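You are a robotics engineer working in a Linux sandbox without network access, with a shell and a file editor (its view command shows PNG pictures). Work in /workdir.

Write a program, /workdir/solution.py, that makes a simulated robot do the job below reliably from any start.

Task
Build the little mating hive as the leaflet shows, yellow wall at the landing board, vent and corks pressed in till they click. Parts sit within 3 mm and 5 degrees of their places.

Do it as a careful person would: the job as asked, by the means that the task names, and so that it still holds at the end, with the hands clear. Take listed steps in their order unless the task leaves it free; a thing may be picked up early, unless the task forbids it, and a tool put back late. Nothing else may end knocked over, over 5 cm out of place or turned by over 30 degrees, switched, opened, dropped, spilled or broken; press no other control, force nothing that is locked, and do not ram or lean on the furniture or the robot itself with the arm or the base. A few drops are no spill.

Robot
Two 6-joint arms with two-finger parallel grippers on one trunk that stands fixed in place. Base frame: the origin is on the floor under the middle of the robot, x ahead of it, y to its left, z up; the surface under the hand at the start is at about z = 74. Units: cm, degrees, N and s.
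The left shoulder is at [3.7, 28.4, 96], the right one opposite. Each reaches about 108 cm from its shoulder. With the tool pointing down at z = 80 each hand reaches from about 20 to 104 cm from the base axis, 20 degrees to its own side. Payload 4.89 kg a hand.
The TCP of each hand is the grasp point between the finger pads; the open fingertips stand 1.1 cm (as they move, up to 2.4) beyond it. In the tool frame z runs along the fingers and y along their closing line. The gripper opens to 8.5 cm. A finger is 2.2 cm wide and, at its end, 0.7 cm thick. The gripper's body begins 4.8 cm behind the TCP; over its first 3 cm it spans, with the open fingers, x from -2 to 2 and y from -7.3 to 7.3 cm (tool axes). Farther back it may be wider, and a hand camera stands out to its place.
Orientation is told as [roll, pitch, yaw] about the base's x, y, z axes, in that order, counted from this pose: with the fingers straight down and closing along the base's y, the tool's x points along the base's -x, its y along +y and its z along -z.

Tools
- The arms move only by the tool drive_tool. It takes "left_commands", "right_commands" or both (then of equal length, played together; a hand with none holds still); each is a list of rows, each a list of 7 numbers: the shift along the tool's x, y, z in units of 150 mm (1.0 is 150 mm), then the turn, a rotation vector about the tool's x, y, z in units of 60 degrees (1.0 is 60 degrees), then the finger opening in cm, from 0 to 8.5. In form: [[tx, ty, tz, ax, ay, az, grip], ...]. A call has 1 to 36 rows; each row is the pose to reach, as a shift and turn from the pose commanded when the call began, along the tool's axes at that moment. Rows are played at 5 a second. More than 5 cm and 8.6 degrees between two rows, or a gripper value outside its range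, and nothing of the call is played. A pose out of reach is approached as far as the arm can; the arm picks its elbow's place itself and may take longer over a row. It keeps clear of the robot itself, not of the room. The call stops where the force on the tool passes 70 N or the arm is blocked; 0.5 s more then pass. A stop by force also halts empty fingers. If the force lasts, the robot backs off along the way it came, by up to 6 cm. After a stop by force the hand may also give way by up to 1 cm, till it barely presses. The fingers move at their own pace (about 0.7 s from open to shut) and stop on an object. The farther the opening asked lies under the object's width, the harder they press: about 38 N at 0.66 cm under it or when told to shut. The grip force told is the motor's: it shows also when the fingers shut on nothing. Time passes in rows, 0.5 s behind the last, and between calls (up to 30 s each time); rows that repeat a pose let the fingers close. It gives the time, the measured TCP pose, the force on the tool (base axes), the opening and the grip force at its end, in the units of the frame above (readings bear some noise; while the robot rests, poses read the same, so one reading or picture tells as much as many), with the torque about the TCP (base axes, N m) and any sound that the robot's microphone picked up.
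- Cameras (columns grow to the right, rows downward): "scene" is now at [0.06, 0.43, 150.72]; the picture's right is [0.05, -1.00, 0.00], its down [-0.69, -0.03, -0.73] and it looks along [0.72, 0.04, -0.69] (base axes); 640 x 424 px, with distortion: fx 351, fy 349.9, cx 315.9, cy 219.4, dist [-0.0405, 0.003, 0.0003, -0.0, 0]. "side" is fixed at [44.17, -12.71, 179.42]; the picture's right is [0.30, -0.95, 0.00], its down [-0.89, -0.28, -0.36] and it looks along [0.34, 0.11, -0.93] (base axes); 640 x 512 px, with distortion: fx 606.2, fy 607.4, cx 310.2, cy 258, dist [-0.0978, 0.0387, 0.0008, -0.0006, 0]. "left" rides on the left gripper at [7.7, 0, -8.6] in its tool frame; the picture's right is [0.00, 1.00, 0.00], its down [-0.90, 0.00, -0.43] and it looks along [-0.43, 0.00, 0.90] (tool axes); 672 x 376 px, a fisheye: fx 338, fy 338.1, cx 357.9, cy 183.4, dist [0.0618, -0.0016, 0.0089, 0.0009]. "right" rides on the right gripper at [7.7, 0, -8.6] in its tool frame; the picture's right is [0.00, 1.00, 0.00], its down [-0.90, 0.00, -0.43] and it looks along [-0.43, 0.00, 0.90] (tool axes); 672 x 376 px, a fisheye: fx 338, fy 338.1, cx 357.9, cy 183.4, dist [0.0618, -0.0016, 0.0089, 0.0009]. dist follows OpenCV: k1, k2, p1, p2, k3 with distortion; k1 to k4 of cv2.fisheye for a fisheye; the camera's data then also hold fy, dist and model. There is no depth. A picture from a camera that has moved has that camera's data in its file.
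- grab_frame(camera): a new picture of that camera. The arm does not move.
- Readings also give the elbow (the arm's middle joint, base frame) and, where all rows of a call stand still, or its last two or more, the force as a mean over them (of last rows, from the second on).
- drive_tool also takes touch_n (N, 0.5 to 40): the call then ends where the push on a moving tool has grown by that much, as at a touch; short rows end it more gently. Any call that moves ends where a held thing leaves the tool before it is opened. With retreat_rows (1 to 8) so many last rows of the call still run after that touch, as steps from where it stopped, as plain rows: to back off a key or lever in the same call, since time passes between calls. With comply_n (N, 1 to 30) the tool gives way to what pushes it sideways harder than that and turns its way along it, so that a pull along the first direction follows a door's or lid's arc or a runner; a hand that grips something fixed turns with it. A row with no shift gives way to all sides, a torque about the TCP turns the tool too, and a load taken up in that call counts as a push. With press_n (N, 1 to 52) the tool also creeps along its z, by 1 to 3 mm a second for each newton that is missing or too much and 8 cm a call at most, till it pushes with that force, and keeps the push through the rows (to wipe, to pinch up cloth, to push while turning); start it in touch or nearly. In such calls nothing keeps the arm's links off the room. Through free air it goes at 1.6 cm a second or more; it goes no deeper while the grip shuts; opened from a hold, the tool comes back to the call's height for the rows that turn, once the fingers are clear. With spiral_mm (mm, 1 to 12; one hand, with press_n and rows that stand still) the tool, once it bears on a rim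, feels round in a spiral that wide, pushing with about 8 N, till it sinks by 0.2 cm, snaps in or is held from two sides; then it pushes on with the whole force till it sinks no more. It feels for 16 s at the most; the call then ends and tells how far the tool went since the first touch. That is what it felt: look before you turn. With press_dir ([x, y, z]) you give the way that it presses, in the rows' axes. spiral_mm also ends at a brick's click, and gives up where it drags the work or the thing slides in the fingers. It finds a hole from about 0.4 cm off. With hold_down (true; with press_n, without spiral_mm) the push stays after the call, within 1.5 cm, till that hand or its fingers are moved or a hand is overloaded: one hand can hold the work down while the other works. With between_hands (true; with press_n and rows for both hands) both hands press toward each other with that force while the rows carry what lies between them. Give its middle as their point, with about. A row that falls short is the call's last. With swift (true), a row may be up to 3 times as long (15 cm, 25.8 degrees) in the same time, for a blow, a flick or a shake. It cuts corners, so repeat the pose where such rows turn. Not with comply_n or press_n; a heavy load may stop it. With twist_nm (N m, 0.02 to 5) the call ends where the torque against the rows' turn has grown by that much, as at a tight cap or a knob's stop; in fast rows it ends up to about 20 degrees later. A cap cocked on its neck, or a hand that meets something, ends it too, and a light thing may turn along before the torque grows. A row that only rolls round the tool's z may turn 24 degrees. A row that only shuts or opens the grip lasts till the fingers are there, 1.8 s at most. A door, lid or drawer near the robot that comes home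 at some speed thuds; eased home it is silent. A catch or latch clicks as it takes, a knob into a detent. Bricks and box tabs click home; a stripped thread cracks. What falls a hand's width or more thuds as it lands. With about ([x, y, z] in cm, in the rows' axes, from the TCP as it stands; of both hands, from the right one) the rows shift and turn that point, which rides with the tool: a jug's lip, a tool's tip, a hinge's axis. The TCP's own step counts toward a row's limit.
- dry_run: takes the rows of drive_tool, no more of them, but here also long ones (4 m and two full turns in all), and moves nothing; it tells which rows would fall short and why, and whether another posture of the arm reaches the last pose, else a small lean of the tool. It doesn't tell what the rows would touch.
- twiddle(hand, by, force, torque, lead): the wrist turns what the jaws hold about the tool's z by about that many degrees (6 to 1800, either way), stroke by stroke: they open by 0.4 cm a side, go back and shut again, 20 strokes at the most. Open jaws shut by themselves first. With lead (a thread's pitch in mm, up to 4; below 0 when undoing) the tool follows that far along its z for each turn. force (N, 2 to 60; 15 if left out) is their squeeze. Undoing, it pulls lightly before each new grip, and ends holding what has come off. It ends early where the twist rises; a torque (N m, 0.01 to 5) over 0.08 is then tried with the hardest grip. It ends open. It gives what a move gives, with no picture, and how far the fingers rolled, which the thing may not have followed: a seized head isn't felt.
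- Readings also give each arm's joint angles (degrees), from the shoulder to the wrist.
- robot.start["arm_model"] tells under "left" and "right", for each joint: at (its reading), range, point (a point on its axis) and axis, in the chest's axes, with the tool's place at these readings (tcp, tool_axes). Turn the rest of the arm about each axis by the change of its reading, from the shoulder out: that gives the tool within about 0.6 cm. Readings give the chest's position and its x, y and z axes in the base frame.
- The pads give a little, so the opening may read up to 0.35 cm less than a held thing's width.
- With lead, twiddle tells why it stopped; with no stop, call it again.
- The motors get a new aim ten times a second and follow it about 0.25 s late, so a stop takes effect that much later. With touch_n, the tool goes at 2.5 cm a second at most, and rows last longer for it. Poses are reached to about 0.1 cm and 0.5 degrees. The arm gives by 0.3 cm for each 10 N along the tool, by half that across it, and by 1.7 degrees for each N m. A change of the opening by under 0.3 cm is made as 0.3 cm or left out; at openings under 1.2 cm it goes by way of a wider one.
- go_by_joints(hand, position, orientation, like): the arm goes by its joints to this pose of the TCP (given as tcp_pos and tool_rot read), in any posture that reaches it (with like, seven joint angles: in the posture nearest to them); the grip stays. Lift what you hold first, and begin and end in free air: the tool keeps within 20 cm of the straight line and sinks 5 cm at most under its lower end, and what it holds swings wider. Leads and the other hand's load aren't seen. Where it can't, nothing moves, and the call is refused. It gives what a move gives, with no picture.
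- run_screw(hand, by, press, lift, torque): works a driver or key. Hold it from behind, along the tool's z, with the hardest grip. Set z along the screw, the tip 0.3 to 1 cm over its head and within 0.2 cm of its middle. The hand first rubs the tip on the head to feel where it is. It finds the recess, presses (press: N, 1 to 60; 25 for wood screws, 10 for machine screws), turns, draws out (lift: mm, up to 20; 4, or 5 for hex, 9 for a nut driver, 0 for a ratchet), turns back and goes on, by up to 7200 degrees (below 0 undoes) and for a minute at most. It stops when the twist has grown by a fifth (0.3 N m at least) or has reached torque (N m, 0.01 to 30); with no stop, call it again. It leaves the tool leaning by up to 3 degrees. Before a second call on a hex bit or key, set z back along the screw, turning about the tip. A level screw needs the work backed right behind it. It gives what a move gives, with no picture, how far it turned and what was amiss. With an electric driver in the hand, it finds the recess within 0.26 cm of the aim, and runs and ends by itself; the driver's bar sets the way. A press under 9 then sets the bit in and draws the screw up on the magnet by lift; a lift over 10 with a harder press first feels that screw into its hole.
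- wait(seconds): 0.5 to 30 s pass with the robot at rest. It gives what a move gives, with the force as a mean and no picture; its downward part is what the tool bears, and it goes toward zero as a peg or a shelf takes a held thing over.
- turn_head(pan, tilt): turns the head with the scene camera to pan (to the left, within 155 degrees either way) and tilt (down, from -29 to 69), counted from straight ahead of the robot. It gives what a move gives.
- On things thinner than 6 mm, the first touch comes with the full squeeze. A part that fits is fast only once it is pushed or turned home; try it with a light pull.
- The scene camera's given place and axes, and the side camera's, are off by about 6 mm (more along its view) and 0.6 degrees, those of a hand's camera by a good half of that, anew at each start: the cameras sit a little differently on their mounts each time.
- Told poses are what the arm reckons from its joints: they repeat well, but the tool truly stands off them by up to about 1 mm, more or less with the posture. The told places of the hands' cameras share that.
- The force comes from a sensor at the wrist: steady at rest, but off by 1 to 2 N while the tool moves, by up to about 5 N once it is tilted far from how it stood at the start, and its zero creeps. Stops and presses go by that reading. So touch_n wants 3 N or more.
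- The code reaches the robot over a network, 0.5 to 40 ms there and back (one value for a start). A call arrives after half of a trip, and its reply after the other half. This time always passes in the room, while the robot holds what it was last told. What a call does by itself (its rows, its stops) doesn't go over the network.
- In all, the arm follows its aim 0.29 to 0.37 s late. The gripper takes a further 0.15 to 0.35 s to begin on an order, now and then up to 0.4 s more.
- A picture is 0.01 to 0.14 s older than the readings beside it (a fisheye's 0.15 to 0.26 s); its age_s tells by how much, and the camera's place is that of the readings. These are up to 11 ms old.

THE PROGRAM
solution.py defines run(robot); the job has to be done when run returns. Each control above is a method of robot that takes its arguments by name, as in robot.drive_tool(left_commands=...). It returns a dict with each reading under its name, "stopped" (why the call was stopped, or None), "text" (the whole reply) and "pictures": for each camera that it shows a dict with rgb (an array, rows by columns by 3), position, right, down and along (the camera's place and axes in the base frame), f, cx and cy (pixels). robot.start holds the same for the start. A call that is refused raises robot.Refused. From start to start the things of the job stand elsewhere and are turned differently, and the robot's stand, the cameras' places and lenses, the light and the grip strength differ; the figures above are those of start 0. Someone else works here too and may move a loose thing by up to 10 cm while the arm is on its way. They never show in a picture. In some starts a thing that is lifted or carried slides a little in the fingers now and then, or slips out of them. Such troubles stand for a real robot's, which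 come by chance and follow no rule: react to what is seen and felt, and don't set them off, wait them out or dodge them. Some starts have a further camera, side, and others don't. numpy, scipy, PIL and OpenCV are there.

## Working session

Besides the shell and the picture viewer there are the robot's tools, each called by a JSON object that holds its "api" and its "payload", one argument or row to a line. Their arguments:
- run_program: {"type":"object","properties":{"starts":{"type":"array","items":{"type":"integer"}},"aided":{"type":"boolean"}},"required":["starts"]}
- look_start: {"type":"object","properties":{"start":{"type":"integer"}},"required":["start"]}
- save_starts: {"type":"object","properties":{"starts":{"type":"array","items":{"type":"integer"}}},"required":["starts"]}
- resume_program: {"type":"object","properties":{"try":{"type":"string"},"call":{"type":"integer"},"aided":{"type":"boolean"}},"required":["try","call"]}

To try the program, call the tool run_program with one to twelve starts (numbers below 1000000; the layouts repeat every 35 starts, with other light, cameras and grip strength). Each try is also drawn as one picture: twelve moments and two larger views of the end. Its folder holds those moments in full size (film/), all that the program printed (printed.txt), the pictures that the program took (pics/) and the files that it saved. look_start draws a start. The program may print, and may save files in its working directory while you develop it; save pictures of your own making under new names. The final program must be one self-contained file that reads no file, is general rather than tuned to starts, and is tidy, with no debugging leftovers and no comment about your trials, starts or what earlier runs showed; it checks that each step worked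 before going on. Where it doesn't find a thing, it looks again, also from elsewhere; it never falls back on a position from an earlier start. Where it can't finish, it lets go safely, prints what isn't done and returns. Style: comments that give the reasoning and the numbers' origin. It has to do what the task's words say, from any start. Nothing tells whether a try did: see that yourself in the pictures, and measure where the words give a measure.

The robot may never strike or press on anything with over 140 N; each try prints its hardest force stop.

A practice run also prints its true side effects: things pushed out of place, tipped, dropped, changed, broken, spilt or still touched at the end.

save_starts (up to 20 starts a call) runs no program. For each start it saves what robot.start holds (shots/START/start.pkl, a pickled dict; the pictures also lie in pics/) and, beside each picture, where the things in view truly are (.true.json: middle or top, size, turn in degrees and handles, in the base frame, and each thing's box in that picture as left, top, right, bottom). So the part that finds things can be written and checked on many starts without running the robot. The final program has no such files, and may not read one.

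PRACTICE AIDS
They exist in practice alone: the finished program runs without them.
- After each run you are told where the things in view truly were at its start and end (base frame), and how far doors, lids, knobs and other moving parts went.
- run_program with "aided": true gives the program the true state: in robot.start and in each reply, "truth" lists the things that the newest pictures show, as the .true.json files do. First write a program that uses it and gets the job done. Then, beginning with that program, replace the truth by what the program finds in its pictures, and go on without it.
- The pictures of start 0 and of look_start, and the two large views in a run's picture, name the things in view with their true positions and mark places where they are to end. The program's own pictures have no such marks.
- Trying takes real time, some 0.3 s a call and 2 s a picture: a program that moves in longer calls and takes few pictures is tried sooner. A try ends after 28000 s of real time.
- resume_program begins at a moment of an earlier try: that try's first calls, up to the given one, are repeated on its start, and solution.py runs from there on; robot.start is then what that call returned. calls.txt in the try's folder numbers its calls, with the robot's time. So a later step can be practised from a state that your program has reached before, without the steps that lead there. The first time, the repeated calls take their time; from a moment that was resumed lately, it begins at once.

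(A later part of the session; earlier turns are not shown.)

View /workdir/tmp/g1.png

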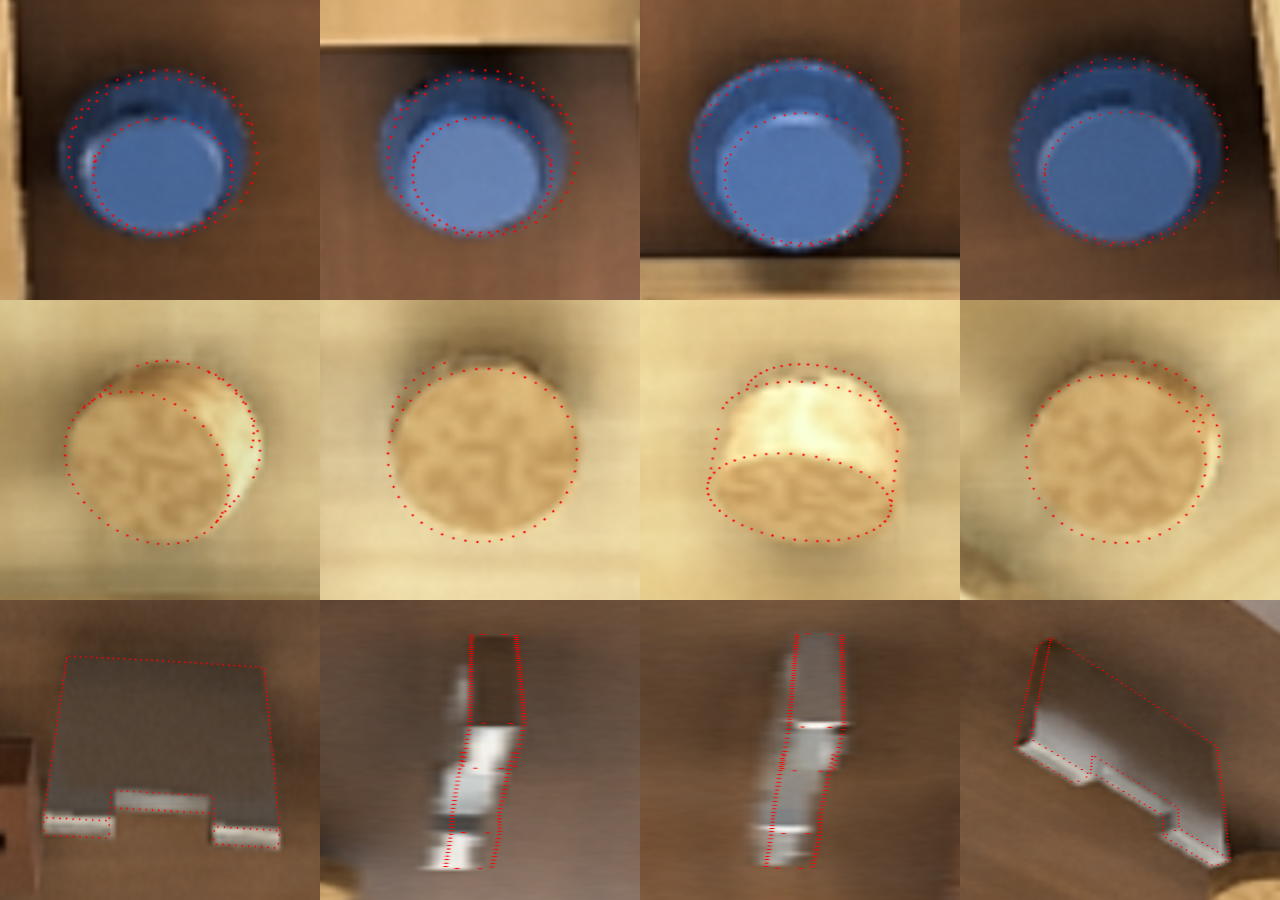

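```bash
cd /workdir && wc -l src/*.py
```

```text
    16 src/00_head.py
   155 src/10_geometry.py
   168 src/20_parts.py
   193 src/30_arm.py
   161 src/40_vision.py
   172 src/50_finding.py
   103 src/55_space.py
   186 src/60_bench.py
   302 src/70_planning.py
   160 src/75_righting.py
   631 src/80_job.py
  2247 total
```

```bash
cd /workdir && cat src/00_head.py src/10_geometry.py src/20_parts.py
```

```text
"""Builds the mating hive of the leaflet with two arms and their hand cameras.

Units are cm, degrees and N.  A pose is a 4 x 4 matrix.
"""
import copy
import functools
import itertools
import re

import cv2
import numpy as np
from scipy.linalg import block_diag
from scipy.spatial import KDTree
from scipy.spatial.transform import Rotation

TABLE = 74.0                                # height of the table top, as the task gives it


# ---------------------------------------------------------------- geometry

def frame(x=0., y=0., z=0., yaw=0., pitch=0., roll=0.):
    pose = np.eye(4)
    if yaw or pitch or roll:
        pose[:3, :3] = Rotation.from_euler('xyz', [roll, pitch, yaw], degrees=True).as_matrix()
    pose[:3, 3] = x, y, z
    return pose


def screw(motion):
    """The pose that a shift and a rotation vector (six numbers) stand for."""
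    pose = np.eye(4)
    pose[:3, :3] = Rotation.from_rotvec(np.array(motion[3:], float), degrees=True).as_matrix()
    pose[:3, 3] = motion[:3]
    return pose


def screws(motions):
    poses = np.tile(np.eye(4), (len(motions), 1, 1))
    poses[:, :3, :3], poses[:, :3, 3] = Rotation.from_rotvec(motions[:, 3:], degrees=True).as_matrix(), motions[:, :3]
    return poses


def between(first, second):
    """The shift and rotation vector that lead from one pose to another, in the first one's axes."""
    step = inverse(first) @ second
    return np.r_[step[:3, 3], Rotation.from_matrix(step[:3, :3]).as_rotvec(degrees=True)]


def inverse(pose):
    return np.linalg.inv(pose)


def carry(pose, points):
    return np.asarray(points, float) @ pose[:3, :3].T + pose[:3, 3]


def shifted(pose, shift):
    pose = pose.copy()
    pose[..., :3, 3] += shift
    return pose


def raised(pose, height):
    return shifted(pose, [0, 0, height])


def heading(pose):
    return np.degrees(np.arctan2(pose[..., 1, 0], pose[..., 0, 0]))


def lean_of(pose):
    return np.degrees(np.arctan2(norm(pose[:2, 2]), pose[2, 2]))


def turn_between(first, second):
    """By how much one pose is turned from another about the vertical."""
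    swing = second @ inverse(first)
    return np.degrees(np.arctan2(swing[1, 0] - swing[0, 1], swing[0, 0] + swing[1, 1]))


def slid(pose, goal):
    """A pose that is slid and turned on its support, to come as near to a goal as it can."""
    pose = frame(yaw=turn_between(pose, goal)) @ pose
    pose[:2, 3] = goal[:2, 3]
    return pose


def wrap(angle):
    return (angle + 180) % 360 - 180


def norm(vectors):
    return np.linalg.norm(vectors, axis=-1)


def unit(vectors):
    return vectors / np.maximum(norm(vectors), 1e-9)[..., None]


def dot(first, second):
    return np.sum(first * second, axis=-1)


def box(x0, x1, y0, y1, z0, z1):
    return [[min(x0, x1), min(y0, y1), z0], [max(x0, x1), max(y0, y1), z1]]


def mirrored(x0, x1, y0, y1, z0, z1, xs=(1, -1), ys=(1, -1)):
    return [box(a * x0, a * x1, b * y0, b * y1, z0, z1) for a in xs for b in ys]


def slab(half_x, half_y, z0, z1):
    return box(-half_x, half_x, -half_y, half_y, z0, z1)


def solids(pose, boxes):
    """Boxes of one body as rows of 15 numbers: middle, half sizes and axes, in the pose's parent frame."""
    boxes = np.asarray(boxes, float).reshape(-1, 2, 3)
    return np.hstack([carry(pose, boxes.mean(1)), (boxes[:, 1] - boxes[:, 0]) / 2,
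                      np.tile(pose[:3, :3].T.ravel(), (len(boxes), 1))])


def moved(pose, rows):
    """Solids that are given in a pose's frame, in its parent frame."""
    return np.hstack([carry(pose, rows[:, :3]), rows[:, 3:6], (rows[:, 6:].reshape(-1, 3) @ pose[:3, :3].T).reshape(-1, 9)])


def joined(groups):
    return np.vstack([np.zeros((0, 15)), *groups])


def clearance(first, second, enough=3.0):
    """The least room between two sets of solids (separating axes; below 0 where they overlap)."""
    def spans(rows):
        return np.einsum('ni,nij->nj', rows[:, 3:6], abs(rows[:, 6:].reshape(-1, 3, 3)))

    apart = abs(first[:, None, :3] - second[None, :, :3]) - spans(first)[:, None] - spans(second)[None]
    i, j = np.nonzero(apart.max(2) < enough)
    if not len(i):
        return enough
    a, b = first[i], second[j]
    axes_a, axes_b = a[:, 6:].reshape(-1, 3, 3), b[:, 6:].reshape(-1, 3, 3)
    crossed = np.cross(axes_a[:, :, None], axes_b[:, None]).reshape(-1, 9, 3)
    axes = np.concatenate([axes_a, axes_b, unit(crossed) * (norm(crossed) > 1e-3)[..., None]], 1)
    room = (abs(dot(axes, (a[:, :3] - b[:, :3])[:, None]))
            - dot(abs(axes @ axes_a.transpose(0, 2, 1)), a[:, None, 3:6])
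            - dot(abs(axes @ axes_b.transpose(0, 2, 1)), b[:, None, 3:6]))
    room[norm(axes) < 0.5] = -np.inf
    return min(enough, room.max(1).min())


def depths(eye, ways, rows):
    """How far one gets from the eye along each way (unit vectors) before meeting one of the solids."""
    nearest = np.full(len(ways), 1e4)
    middles = rows[:, :3] - eye
    # Only the ways that meet a solid's bounding ball need the exact test.
    tangents = dot(middles, middles) - dot(rows[:, 3:6], rows[:, 3:6])
    way, row = np.nonzero(ways @ middles.T > np.where(tangents > 0, np.sqrt(abs(tangents)), -np.inf))
    axes = rows[:, 6:].reshape(-1, 3, 3)
    middle, half = np.einsum('nij,nj->ni', axes, middles)[row], rows[row, 3:6]
    speed = np.einsum('nij,nj->ni', axes[row], ways[way]) + 1e-9
    one, other = (middle - half) / speed, (middle + half) / speed
    enter, leave = np.minimum(one, other).max(1), np.maximum(one, other).min(1)
    met = (enter < leave) & (leave > 0)
    np.minimum.at(nearest, way[met], enter[met])
    return nearest


def hidden(eye, points, rows):
    """Which points lie behind one of the solids, seen from the eye."""
    return depths(eye, unit(points - eye), rows) < norm(points - eye)


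# ---------------------------------------------------------------- the parts
# All sizes were measured in the hand cameras' pictures.  A part's frame has its origin under
# the middle of its foot, x along its length and z up.  The floor's frame is the hive's: the
# landing board lies at -y and the feeder's rib at +x.

DECK, RIM, POST_TOP = 1.6, 11.2, 13.8       # tops of the floor plate, the walls and the posts
FRAME_NOTCHES, EXCLUDER_NOTCH = (-8.2, -5.0, -1.8, 1.4), 3.8
ENTRANCE = -3.4                             # x of the entrance, the gate and the vent's hole


class Shape:
    """Boxes and upright discs (x, y, radius, bottom, top), with round holes (x, y, radius, top).

    The edges are sampled once: each sample has a place, a direction and the normals of the two
    faces that meet in it.
    """

    def __init__(self, boxes=(), discs=(), holes=(), rounded=False, spacing=0.3, least=1):
        self.boxes = np.array(list(boxes) + [box(x - r, x + r, y - r, y + r, z0, z1) for x, y, r, z0, z1 in discs])
        cores = [box(x - a * r, x + a * r, y - b * r, y + b * r, z0, z1) for x, y, r, z0, z1 in discs
                 for a, b in ((0.38, 0.92), (0.7, 0.7), (0.92, 0.38))]
        self.opaque = np.array(list(boxes) + cores)
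        self.discs, self.holes, self.round = discs, holes, not boxes
        self.low, self.high = self.boxes[:, 0].min(0), self.boxes[:, 1].max(0)
        self.middle, self.radius = (self.low + self.high) / 2, norm(self.high - self.low) / 2
        samples = []
        for corners, way, ends in itertools.product(np.array(boxes, float), range(2 if rounded else 3),
                                                    itertools.product((0, 1), (0, 1))):
            axes = np.eye(3)[[way, (way + 1) % 3, (way + 2) % 3]]
            start = dot(axes, corners[[0, *ends]]) @ axes
            length = (corners[1] - corners[0])[way]
            for along in np.linspace(0, length, 2 * max(least, int(length / spacing)) + 1)[1::2]:
                samples.append([start + along * axes[0], axes[0], axes[1] * (2 * ends[0] - 1), axes[2] * (2 * ends[1] - 1)])
        rings = [(x, y, r, z, 1, up) for x, y, r, z0, z1 in discs for z, up in ((z0, -1), (z1, 1))]
        for x, y, r, z, outward, up in rings + [(*hole, -1, 1) for hole in holes]:
            for angle in np.linspace(0, 2 * np.pi, 48, endpoint=False):
                spoke = np.array([np.cos(angle), np.sin(angle), 0])
                samples.append([[x, y, z] + r * spoke, [-spoke[1], spoke[0], 0], outward * spoke, [0, 0, up]])
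        # A disc's side counts as 24 flat faces; the edge between two of them shows only as an outline.
        for (x, y, r, z0, z1), angle in itertools.product(discs, range(0, 360, 15)):
            spoke, one, other = (frame(yaw=angle + turn)[:3, 0] for turn in (0, -7.5, 7.5))
            samples += [[[x, y, z] + r * spoke, [0, 0, 1], one, other] for z in np.arange(z0 + 0.2, z1 - 0.15, 0.2)]
        samples = np.array(samples, float)
        place, _, one, other = samples.transpose(1, 0, 2)
        # Where a neighbouring box carries a face on, there is no edge to see.
        self.edges = samples[~np.any([self.contains(place + 0.06 * side)
                                      for side in (one - other, other - one, one + other)], 0)]

    def contains(self, points):
        points = points[..., None, :]
        inside = ((points >= self.opaque[:, 0]) & (points <= self.opaque[:, 1])).all(-1).any(-1)
        for x, y, r, z0, z1 in self.discs:
            inside |= (norm(points[..., 0, :2] - [x, y]) < r) & (points[..., 0, 2] >= z0) & (points[..., 0, 2] <= z1)
        for x, y, r, _ in self.holes:
            inside &= norm(points[..., 0, :2] - [x, y]) > r
        return inside

    def on_table(self, pose):
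        """The pose at the height at which the shape touches the table."""
        return raised(pose, TABLE - carry(pose, self.edges[:, 0])[:, 2].min())

    def look_alikes(self):
        """The turns about its middle that leave the shape's outline much the same."""
        size, middle = self.high - self.low, frame(*self.middle)
        if self.round:
            turns = [frame(yaw=yaw, pitch=pitch) for pitch in range(0, 181, 45) for yaw in range(0, 360, 30 if pitch % 180 else 360)]
        else:
            turns = [turn for turn in (screw([0, 0, 0, *vector]) for vector in Rotation.create_group('O').as_rotvec(degrees=True))
                     if abs(abs(turn[:3, :3]) @ size - size).max() < 0.7]
        return [middle @ turn @ inverse(middle) for turn in turns]

    def plus(self, other, pose):
        """This shape with another one built in, which stands square to it."""
        both = copy.copy(self)
        both.boxes = np.vstack([self.boxes, np.sort(carry(pose, other.boxes), 1)])
        both.opaque = np.vstack([self.opaque, np.sort(carry(pose, other.opaque), 1)])
        edges = other.edges @ pose[:3, :3].T
        edges[:, 0] += pose[:3, 3]
        both.edges = np.vstack([self.edges, edges])
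        return both


def long_wall(front):
    """A long wall with notches for the frames and the excluder; the front one has entrance and rails."""
    cuts = [x + side * 0.91 for x in FRAME_NOTCHES for side in (-1, 1)] + [EXCLUDER_NOTCH - 0.36, EXCLUDER_NOTCH + 0.36]
    teeth = [box(x0, x1, -0.5, 0.5, 8.7, 9.6) for x0, x1 in np.reshape([-9.85, *cuts, 9.85], (-1, 2))]
    if not front:
        return teeth + [slab(9.85, 0.5, 0, 8.7)]
    rails = mirrored(2.3, 3.2, -1.3, -1.0, 0, 4.0, ys=(1,)) + mirrored(2.8, 3.2, -1.0, -0.5, 0, 4.0, ys=(1,))
    return teeth + [slab(9.85, 0.5, 1.3, 8.7), box(-9.85, ENTRANCE - 2, -0.5, 0.5, 0, 1.3),
                    box(ENTRANCE + 2, 9.85, -0.5, 0.5, 0, 1.3), *np.add(rails, [ENTRANCE, 0, 0])]


SHAPES = {
    'floor': Shape([slab(11.6, 6.8, 0.4, DECK), box(-7.6, 0.8, -9.8, -6.8, 0.4, DECK), box(4.4, 4.83, -4, 4, DECK, 2.4),
                    *mirrored(9.95, 11.6, 5.15, 6.8, DECK, POST_TOP), *mirrored(9.35, 9.95, 6.25, 6.8, DECK, POST_TOP),
                    *mirrored(11.05, 11.6, 4.55, 5.15, DECK, POST_TOP), *mirrored(9.35, 9.95, 4.55, 5.15, DECK, POST_TOP)],
                   holes=[(ENTRANCE, 0, 1.52, DECK)]),
    'vent': Shape(discs=[(0, 0, 1.45, 0, 0.6), (0, 0, 2.0, 0.6, 0.9), (0, 0, 0.8, 0.9, 2.0)]),
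    'end wall': Shape([slab(5.05, 0.5, 0, 9.6)], least=10),
    'yellow wall': Shape(long_wall(True)),
    'white wall': Shape(long_wall(False)),
    'gate': Shape([box(-2.7, 2.7, -0.2, 0.2, 0.9, 5.6), *mirrored(1.2, 2.7, -0.2, 0.2, 0, 0.9, ys=(1,))], spacing=0.15),
    'feeder': Shape([*mirrored(-4.4, 4.4, 2.15, 2.4, 0, 8.8, xs=(1,)), *mirrored(4.15, 4.4, -2.15, 2.15, 0, 8.8, ys=(1,)),
                     slab(4.15, 0.5, 0.3, 9.4)], rounded=True),
    'excluder': Shape([slab(5.1, 0.3, 0, 8.6), slab(6.2, 0.3, 8.6, 9.5)]),
    'frame': Shape([slab(6.2, 0.85, 7.5, 8.4), *mirrored(4.2, 4.9, -0.8, 0.8, 0, 7.5, ys=(1,)), slab(4.2, 0.2, 0, 7.5)]),
    'crown board': Shape([slab(9.25, 6.2, 0, 0.7), *mirrored(9.25, 11.0, -4.45, 4.45, 0, 0.7, ys=(1,)), slab(0.8, 4.5, 0.7, 2.2)],
                         holes=[(-5, 0, 1.2, 0.7), (5, 0, 1.2, 0.7)]),
    'cork': Shape(discs=[(0, 0, 1.15, 0, 0.6), (0, 0, 1.5, 0.6, 2.0)]),
    'roof': Shape([slab(12.45, 7.65, 0, 3.75), slab(3.95, 0.85, 3.75, 5.75)]),
}

# The racks that hold the parts which cannot stand alone.  Each begins with its plate, which lies on the table.
RACKS = {
    'end wall': [slab(5.0, 2.0, -0.5, 0), *mirrored(0.7, 2.5, 0.6, 1.3, 0, 2.5)],
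    **dict.fromkeys(('yellow wall', 'white wall'), [slab(9.3, 2.3, -0.5, 0), *mirrored(7.2, 9.1, 0.6, 1.3, 0, 2.5)]),
    'gate': [slab(3.7, 1.5, -0.4, 0), *mirrored(-3.7, 3.7, 0.25, 1.5, 0, 1.6, xs=(1,))],
    'excluder': [slab(6.6, 2.0, -0.7, -0.2), *mirrored(5.3, 6.6, -1.6, 1.6, -0.2, 8.6, ys=(1,)),
                 *mirrored(5.3, 6.6, 0.4, 1.6, 8.6, 9.4)],
    'frame': [slab(6.6, 1.8, -1.8, -1.3), *mirrored(5.3, 6.6, -1.8, 1.8, -1.3, 7.5, ys=(1,))],
}

# The leaflet's steps from 2 on: each part with its place in the hive.
STEPS = [('vent', frame(ENTRANCE, 0, DECK - 0.6)),
         ('end wall', frame(10.5, 0, DECK, 90)), ('end wall', frame(-10.5, 0, DECK, 90)),
         ('white wall', frame(0, 5.7, DECK)), ('yellow wall', frame(0, -5.7, DECK)),
         ('gate', frame(ENTRANCE, -6.45, DECK)), ('feeder', frame(7.4, 0, DECK, 90)),
         ('excluder', frame(EXCLUDER_NOTCH, 0, RIM - 9.5, 90)),
         *[('frame', frame(x, 0, RIM - 8.4, 90)) for x in FRAME_NOTCHES],
         ('crown board', frame(0, 0, RIM)), ('cork', frame(5, 0, RIM + 0.1)), ('cork', frame(-5, 0, RIM + 0.1)),
         ('roof', frame(0, 0, POST_TOP - 3.0))]

# The heights of a part's foot at which it may catch on its way down: post tops, rim, rails, notches, rib, holes.
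ENTRIES = {
    'vent': (DECK,), 'end wall': (POST_TOP,), 'white wall': (POST_TOP,), 'yellow wall': (POST_TOP,),
    'gate': (DECK + 4.0,), 'feeder': (POST_TOP, RIM, 2.4), 'excluder': (RIM, RIM - 8.6), 'frame': (RIM, RIM - 7.5),
    'crown board': (POST_TOP,), 'cork': (RIM + 0.7,), 'roof': (POST_TOP,),
}


class Part:
    """A part and where it is.  While an arm holds it, its pose is the one in that arm's tool frame."""

    def __init__(self, name, pose, shape=None, arm=None):
        self.name, self.pose, self.arm = name, pose, arm
        self.shape = shape or SHAPES[name]
        self.support = self.hits = 0.0      # the share and the number of its edge samples that the last fit found
        self.home = pose                    # where it stood before it was last taken
        self.grip, self.clicked = None, False

    def seen_from(self, view):
        return view.tools[self.arm] @ self.pose if self.arm else self.pose

    def solids(self):
        return solids(self.pose, self.shape.boxes)

    def middle(self):
        return carry(self.pose, self.shape.middle)

    def fallen(self):
        return not self.arm and self.pose[2, 2] < 0.999

    def merit(self):
        """Ranks guesses at a pose: a high share of edges found counts for more, the more edges there were to find."""
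        return self.support * self.hits ** 0.5
```

```bash
cd /workdir && cat src/30_arm.py src/40_vision.py
```

```text
# ---------------------------------------------------------------- arm and hand

DOWN = np.diag([-1., 1., -1., 1.])          # the tool's axes with roll, pitch and yaw at zero
EYE = np.array([7.7, 0., -8.6])             # the hand camera in the tool frame
SHOULDER = np.array([6., 42., 96.])         # where the left arm's first two axes cross (arm_model)
WRIST_TO_TCP, WRIST_LINK, WRIST_OFFSET = 24.2, 10.0, 12.7      # from arm_model
UPPER_ARM, FOREARM, STRETCH = 42.5, 39.2, 81.4                 # the elbow keeps a bend
BEND, TWIST = 266.0, 168.0                  # the first wrist joint ends at 273, the last one at 175


def tool(x, y, z, yaw=0., tilt=0.):
    """A tool pose.  A positive tilt points the fingers away from the camera's side."""
    return frame(x, y, z, yaw, -tilt) @ DOWN


def fingertip(gap):
    """How far the tips stand beyond the TCP: they swing on 5.9 cm links, from 2.4 shut to 1.1 open."""
    return np.sqrt(5.9 ** 2 - (gap / 2 - 0.5) ** 2) - 3.47


def finger_boxes(gap):
    """Pads, finger backs and links in the tool frame, measured in pictures of the other hand."""
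    inner, tip = gap / 2, fingertip(gap)
    both = dict(xs=(1,), ys=(1, -1))
    return (mirrored(-1.1, 1.1, inner, inner + 0.65, tip - 3.75, tip, **both)
            + mirrored(-0.8, 0.8, inner + 0.65, inner + 1.25, tip - 3.75, tip - 0.65, **both)
            + mirrored(-1.35, 1.35, inner + 0.1, inner + 3.0, tip - 5.5, tip - 3.5, **both))


def hand_boxes(gap):
    """The whole hand: fingers, linkage, palm, body, the plug on one side and the camera on the other."""
    return finger_boxes(gap) + [
        *mirrored(-1.9, 1.9, gap / 2, 6.0 + 0.15 * gap, -8.0, fingertip(gap) - 5.2, xs=(1,)),
        slab(2.0, 6.0 + 0.15 * gap, -10.0, -4.8), slab(3.8, 4.2, -24.0, -9.5),
        box(-5.6, -3.0, -2.0, 2.0, -12.0, -7.9), box(6.2, 9.9, -4.5, 4.5, -12.5, -8.0)]


def posture(side, poses):
    """Inverse kinematics as far as planning needs it, for one pose or many.

    Gives the distance that upper arm and forearm span, the angles of the last and the first wrist joint,
    the middle of the wrist and the horizontal axis that the shoulder, elbow and first wrist joint share.
    """
    sign = 1 if side == 'left' else -1
    along = poses[..., :3, 2]
    wrist = poses[..., :3, 3] - WRIST_TO_TCP * along
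    out = wrist - SHOULDER * [1, sign, 1]
    azimuth = np.arctan2(out[..., 1], out[..., 0]) + sign * np.arcsin(
        WRIST_OFFSET / np.maximum(norm(out[..., :2]), WRIST_OFFSET))
    axis = np.stack([-np.sin(azimuth), np.cos(azimuth), 0 * azimuth], -1)
    link = unit(np.cross(along, axis))
    span, forward, back = out - WRIST_LINK * link + sign * WRIST_OFFSET * axis, np.cross(axis, [0, 0, 1]), -poses[..., :3, 0]
    stretch = norm(span)
    twist = np.degrees(np.arctan2(dot(back, np.cross(link, along)), dot(back, link)))
    bend = np.degrees(np.arctan2(dot(span, forward), span[..., 2]) + np.arctan2(link[..., 2], dot(link, forward))
                      + np.arccos(np.clip((stretch ** 2 + FOREARM ** 2 - UPPER_ARM ** 2) / (2 * stretch * FOREARM), -1, 1)))
    return stretch, twist, bend, wrist - WRIST_LINK * link, sign * axis


def spare_reach(side, poses):
    """By how many cm the arm could reach farther; below 0 where a pose is out of its range."""
    stretch, twist, bend, _, axis = posture(side, poses)
    # The wrist loses a degree of freedom where the tool points along the elbow's axis.
    return np.min([STRETCH - stretch, TWIST - abs(twist), BEND - bend, 50 * (0.92 - abs(dot(axis, poses[..., :3, 2])))], 0)


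def arm_solids(side, pose, gap):
    """The hand and the wrist's housings (12 cm thick), which come low when the tool tilts outward."""
    *_, wrist, axis = posture(side, pose)
    housing = frame(*wrist, yaw=np.degrees(np.arctan2(axis[1], axis[0])))
    return joined([solids(pose, hand_boxes(gap)), solids(housing, [box(-6, 18, -6, 6, -6, 6)])])


def blend(first, second, turn, count):
    """Poses along a straight line, turning about the vertical by the given angle on the way."""
    start, end = Rotation.from_matrix(first[:3, :3]), Rotation.from_matrix(second[:3, :3])
    rest = (start.inv() * Rotation.from_euler('z', -turn, degrees=True) * end).as_rotvec()
    share = np.linspace(0, 1, count + 1)[1:, None]
    poses = np.tile(np.eye(4), (count, 1, 1))
    poses[:, :3, :3] = (Rotation.from_euler('z', share * turn, degrees=True) * start
                        * Rotation.from_rotvec(share * rest)).as_matrix()
    poses[:, :3, 3] = first[:3, 3] + share * (second[:3, 3] - first[:3, 3])
    return poses


def line(side, first, second, step=4.5):
    """Rows from one pose to another, turning the way round that the last joint allows."""
    def bearing(pose):
        _, twist, *_, axis = posture(side, pose)
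        forward = np.degrees(np.arctan2(axis[1], axis[0])) - (90 if side == 'left' else -90)
        return wrap(forward) + twist

    turn = turn_between(first, second)
    turn += 360 * round((bearing(second) - bearing(first) - turn) / 360)
    lean = norm(between(frame(yaw=turn) @ first, second)[3:])
    count = max(norm(second[:3, 3] - first[:3, 3]) / step, np.hypot(turn, 1.5 * lean) / 7.5)
    return list(blend(first, second, turn, int(count) + 1))


class Trouble(Exception):
    """A step did not go as it should."""


FAULTS = Trouble, LookupError, ValueError, cv2.error        # a picture that shows nothing to fit is a trouble, too


class Arm:
    """One arm: keeps the pose it was told to take, as the rows of a call count from there."""

    def __init__(self, robot, side):
        self.robot, self.side = robot, side
        self.holding = 0.0                  # the width of what the fingers hold
        self.heard = set()
        self.note(robot.start)
        self.aim = self.pose
        self.opening = min(8.5, self.gap)
        self.mount = np.zeros(6)            # how the camera sits off its told place
        self.cast = None                    # the table's hue in this camera

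    def note(self, reply):
        roll, pitch, yaw = reply[self.side + '_tool_rot']
        self.pose = frame(*reply[self.side + '_tcp_pos'], yaw, pitch, roll) @ DOWN
        self.force = np.array(reply.get(self.side + '_mean force', reply[self.side + '_contact_force']), float)
        self.torque = np.array(reply[self.side + '_wrist_torque'], float)
        self.gap = reply[self.side + '_finger_gap']
        self.stopped = reply['stopped']
        self.heard.update(re.findall(r'\w+', ' '.join(re.findall(r'heard: (.*)', reply['text']))))

    def play(self, poses, opening=None, **options):
        """Runs through the poses.  True if nothing stopped the arm on the way."""
        if opening is not None:
            self.opening = float(np.clip(opening, 0, 8.5))
        while poses:
            rows = []
            for pose in poses[:36]:
                rows.append(between(self.aim, pose))
                if norm(rows[-1][3:]) > 130:                    # a rotation vector wraps at 180
                    break
            commands = [[*map(float, row[:3] / 15), *map(float, row[3:] / 60), self.opening] for row in rows]
            try:
                self.note(self.robot.drive_tool(**{self.side + '_commands': commands}, **options))
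            except self.robot.Refused as refusal:
                raise Trouble('a move of the %s arm was refused: %s' % (self.side, refusal)) from refusal
            ended = self.stopped or 'press_n' in options
            self.aim, poses = (self.pose, []) if ended else (poses[len(rows) - 1], poses[len(rows):])
            if self.holding and (self.gap < self.holding - 0.35 or 'left the tool' in (self.stopped or '')):
                self.holding = 0.0
                raise Trouble('the part slipped out of the %s hand' % self.side)
        return not self.stopped

    def move(self, pose, opening=None, step=4.5, rest=1, **options):
        return self.play(line(self.side, self.aim, pose, step) + [pose] * rest, opening, **options)

    def recount(self):
        """In free air the arm stands within 0.1 cm and 0.5 degrees of its aim.  If not, a stop or a press has shifted the aim."""
        error = between(self.aim, self.pose)
        lost = norm(error[:3]) > 0.13 or norm(error[3:]) > 0.6
        if lost:
            self.aim = self.pose
        return lost

    def sweep(self, poses, opening=None):
        """A move through free air, which nothing should stop.  It ends at rest, so that a picture can follow."""
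        goal = poses[-1]
        for _ in range(3):
            if not self.play(poses + [goal] * 4, opening):
                break
            self.recount()
            if norm(between(goal, self.aim)[:3]) < 0.7:
                return
            poses = line(self.side, self.aim, goal, 2.0)
        raise Trouble('the %s arm did not arrive: %s' % (self.side, self.stopped))

    def rise(self, height):
        self.sweep(line(self.side, self.aim, raised(self.aim, height), 2.0))

    def line_up(self, pose):
        """A short, exact move in free air."""
        for _ in range(2):
            if not self.move(pose, step=2.0, rest=2) or not self.recount():
                break

    def grasp(self, width):
        """Shuts the fingers.  True if they stop at that width; the pads give by up to 0.35 cm."""
        self.play([self.aim], 0)
        self.holding = self.gap if -0.4 < self.gap - width < 0.25 else 0.0
        return self.holding > 0

    def release(self, opening):
        self.holding = 0.0
        self.play([self.aim], opening)


# ---------------------------------------------------------------- pictures

class View:
    """One picture of a hand's fisheye camera, with the tools' poses at that moment."""

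    def __init__(self, arm, picture, arms):
        self.arm, self.gap, self.picture = arm, arm.gap, picture
        self.tools = {each: each.pose for each in arms}
        self.hands = joined([solids(arm.pose, hand_boxes(arm.gap)[:-1])]
                            + [arm_solids(other.side, other.pose, other.gap) for other in arms if other is not arm])
        self.mount = np.zeros(6)            # how this one picture is off, beyond the camera's mount
        self.image = cv2.GaussianBlur(picture['rgb'].astype(np.float32), (0, 0), 0.6)
        self.told = frame(*picture['position'])
        axes = np.stack([picture['right'], picture['down'], picture['along']], 1)
        self.told[:3, :3] = Rotation.from_matrix(axes).as_matrix()

    def camera(self):
        return self.told @ screw(self.arm.mount + self.mount)

    def pixels(self, points):
        """Projects points that are given in the camera's frame."""
        lens = self.picture
        radius = np.maximum(norm(points[..., :2]), 1e-9)
        angle = np.arctan2(radius, points[..., 2])
        scale = angle * np.polyval([*lens['dist'][::-1], 1], angle ** 2) / radius
        return points[..., :2] * scale[..., None] * [lens['f'], lens['fy']] + [lens['cx'], lens['cy']]

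    def project(self, points):
        return self.pixels(carry(inverse(self.camera()), points))

    def inside(self, pixels, margin=6):
        return ((pixels > margin) & (pixels < np.array(self.image.shape[1::-1]) - 1 - margin)).all(-1)

    def rays(self, pixels):
        """The directions in the base frame in which some pixels look."""
        lens = self.picture
        flat = (pixels - [lens['cx'], lens['cy']]) / [lens['f'], lens['fy']]
        angle = norm(flat)
        for _ in range(5):
            angle = norm(flat) / np.polyval([*lens['dist'][::-1], 1], angle ** 2)
        return np.dstack([unit(flat) * np.sin(angle)[..., None], np.cos(angle)]) @ self.camera()[:3, :3].T

    def depth_map(self, rows):
        """For each pixel, the distance to the nearest of the solids, their outlines widened by a few pixels."""
        height, width = self.image.shape[:2]
        rays = self.rays(np.stack(np.meshgrid(np.arange(1, width, 3), np.arange(1, height, 3)), -1))
        found = depths(self.camera()[:3, 3], rays.reshape(-1, 3), rows).reshape(rays.shape[:2])
        return cv2.resize(cv2.erode(found.astype(np.float32), np.ones((3, 3))), (width, height), interpolation=cv2.INTER_NEAREST)


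def sample(image, pixels, method=cv2.INTER_LINEAR):
    return cv2.remap(image, pixels.astype(np.float32), None, method)


def visible_edges(view, part, others):
    """The edge samples of a part that the view shows, each with a weight."""
    pose, eye = part.seen_from(view), view.camera()[:3, 3]
    place, along, one, other = part.shape.edges.transpose(1, 0, 2)
    to_eye = unit(carry(inverse(pose), eye) - place)
    facing = np.stack([dot(to_eye, one), dot(to_eye, other)])
    points = carry(pose, place)
    shown = np.where(dot(one, other) > 0.5, facing.prod(0) < 0, facing.max(0) > 0.1)
    index = np.nonzero(shown & (abs(dot(to_eye, along)) < 0.93) & view.inside(view.project(points)))[0]
    outside = carry(pose, place + 0.07 * (one + other))
    index = index[~hidden(eye, outside[index], joined([solids(pose, part.shape.opaque), others]))]
    # An outline shows better than a crease between two faces of one colour.
    return part.shape.edges[index], np.where(facing.min(0)[index] < 0, 1.0, 0.5)


def measure_edges(view, pose, edges, reach):
    """Looks across each edge sample for the nearest clear change of colour, up to reach pixels away.

    Gives the offsets found, their contrasts, the samples' places in the camera's frame and by how
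    many pixels an offset changes for each cm that such a place moves.
    """
    relative = inverse(view.camera()) @ pose
    place = carry(relative, edges[:, 0])
    along = edges[:, 1] @ relative[:3, :3].T
    across = unit(np.cross(place, along))
    pixel = view.pixels(place)
    tangent = unit(view.pixels(place + 0.01 * along) - pixel)
    normal = tangent[:, ::-1] * [1, -1]
    slope = across * dot(view.pixels(place + 0.01 * across) - pixel, normal)[:, None] / 0.01
    steps = np.arange(-reach - 1, reach + 1.01, 0.5)
    track = pixel[:, None] + steps[:, None] * normal[:, None]
    profile = sum(sample(view.image, track + k * tangent[:, None], cv2.INTER_CUBIC) for k in (-1.5, 0, 1.5)) / 3
    change = np.sqrt(np.mean((profile[:, 2:] - profile[:, :-2]) ** 2, 2))
    before, here, after = change[:, :-2], change[:, 1:-1], change[:, 2:]
    peaks = np.where((here > before) & (here >= after), here, 0)
    best = (np.arange(len(pixel)), (peaks * np.exp(-(steps[2:-2] / reach) ** 2)).argmax(1))
    offset = steps[2:-2][best[1]] + np.clip(
        0.25 * (before - after)[best] / np.minimum((before - 2 * here + after)[best], -1e-6), -0.25, 0.25)
    # A camera's blur spreads light into the dark, so a clear edge shows 0.3 pixels toward its dark side.
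    first, last = (profile.mean(2)[best[0], np.clip(best[1] + 2 + k, 0, len(steps) - 1)] for k in (-4, 4))
    return offset - 0.3 * np.clip(3 * (first - last) / (first + last + 1), -1, 1), peaks[best], place, slope


def doubt(*sizes, about=np.eye(4)):
    """How far off a pose may be: three shifts and three turns, along the axes of a frame within the part."""
    axes, lever = about[:3, :3], np.radians(np.cross(about[:3, 3], about[:3, :3].T).T)
    return np.block([[axes, lever], [0 * axes, axes]]) * sizes


STANDING = doubt(0.7, 0.7, 0.05, 0.05, 0.05, 5.0)
EXACT = doubt(*[0.005] * 6)
MOUNT_DOUBT = doubt(0.3, 0.3, 0.3, 0.25, 0.25, 0.25)        # a camera on its mount, as the task gives it


def fit(views, doubts, scenery, cameras=(), reaches=(6, 4, 2.5, 1.5), means=None):
    """Moves parts until their edges lie on the pictures' edges: robust least squares, coarse to fine.

    doubts maps each part to how far off its present pose (or the one in means) may be.  scenery(view, part)
    gives the solids that may hide it.  The mounts of the given cameras (arms or single views) are fitted as well.
    """
    parts = list(doubts)
    starts = means or [part.pose for part in parts]
    spreads = block_diag(*doubts.values(), *[MOUNT_DOUBT] * len(cameras))
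    prior = inverse(spreads @ spreads.T)
    sights = []
    for view, (slot, part) in itertools.product(views, enumerate(parts)):
        if part.name != 'pads' or part.arm is view.arm:
            edges, weights = visible_edges(view, part, scenery(view, part))
            if len(edges):
                sights.append((view, slot, edges, weights))
    if not sights:
        for part in parts:
            part.support = part.hits = 0.0
        return
    for reach in reaches:
        terms = []
        for view, slot, edges, weights in sights:
            pose = parts[slot].seen_from(view)
            offset, contrast, place, slope = measure_edges(view, pose, edges, reach)
            own = slope @ (inverse(view.camera()) @ pose)[:3, :3]
            rows, columns = np.hstack([own, np.radians(np.cross(edges[:, 0], own))]), np.arange(6) + 6 * slot
            for index, camera in enumerate(cameras, len(parts)):
                if camera in (view, view.arm):
                    rows = np.hstack([rows, -slope, -np.radians(np.cross(place, slope))])
                    columns = np.r_[columns, np.arange(6) + 6 * index]
            terms.append((rows, columns, offset, weights * np.clip((contrast - 2) / 12, 0, 1)))
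        moved = np.concatenate([between(start, part.pose) for start, part in zip(starts, parts)] + [each.mount for each in cameras])
        step = np.zeros(len(prior))
        for _ in range(6):
            normal, pull = prior.copy(), -prior @ moved
            for rows, columns, offset, weight in terms:
                weighted = rows.T * weight / (1 + ((offset - rows @ step[columns]) / (0.3 * reach)) ** 2)
                normal[np.ix_(columns, columns)] += weighted @ rows
                pull[columns] += weighted @ offset
            step = np.linalg.solve(normal, pull)
        for part, motion in zip(parts, step.reshape(-1, 6)):
            part.pose = part.pose @ screw(motion)
        for camera, motion in zip(cameras, step.reshape(-1, 6)[len(parts):]):
            camera.mount = camera.mount + motion
    found, expected = np.zeros((2, len(parts)))
    for (_, slot, _, weights), (rows, columns, offset, weight) in zip(sights, terms):
        found[slot] += weight @ np.exp(-(offset - rows @ step[columns]) ** 2)
        expected[slot] += weights.sum()
    for part, hits, total in zip(parts, found, expected):
        part.support, part.hits = hits / (total + 10), hits             # a handful of samples proves nothing
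```

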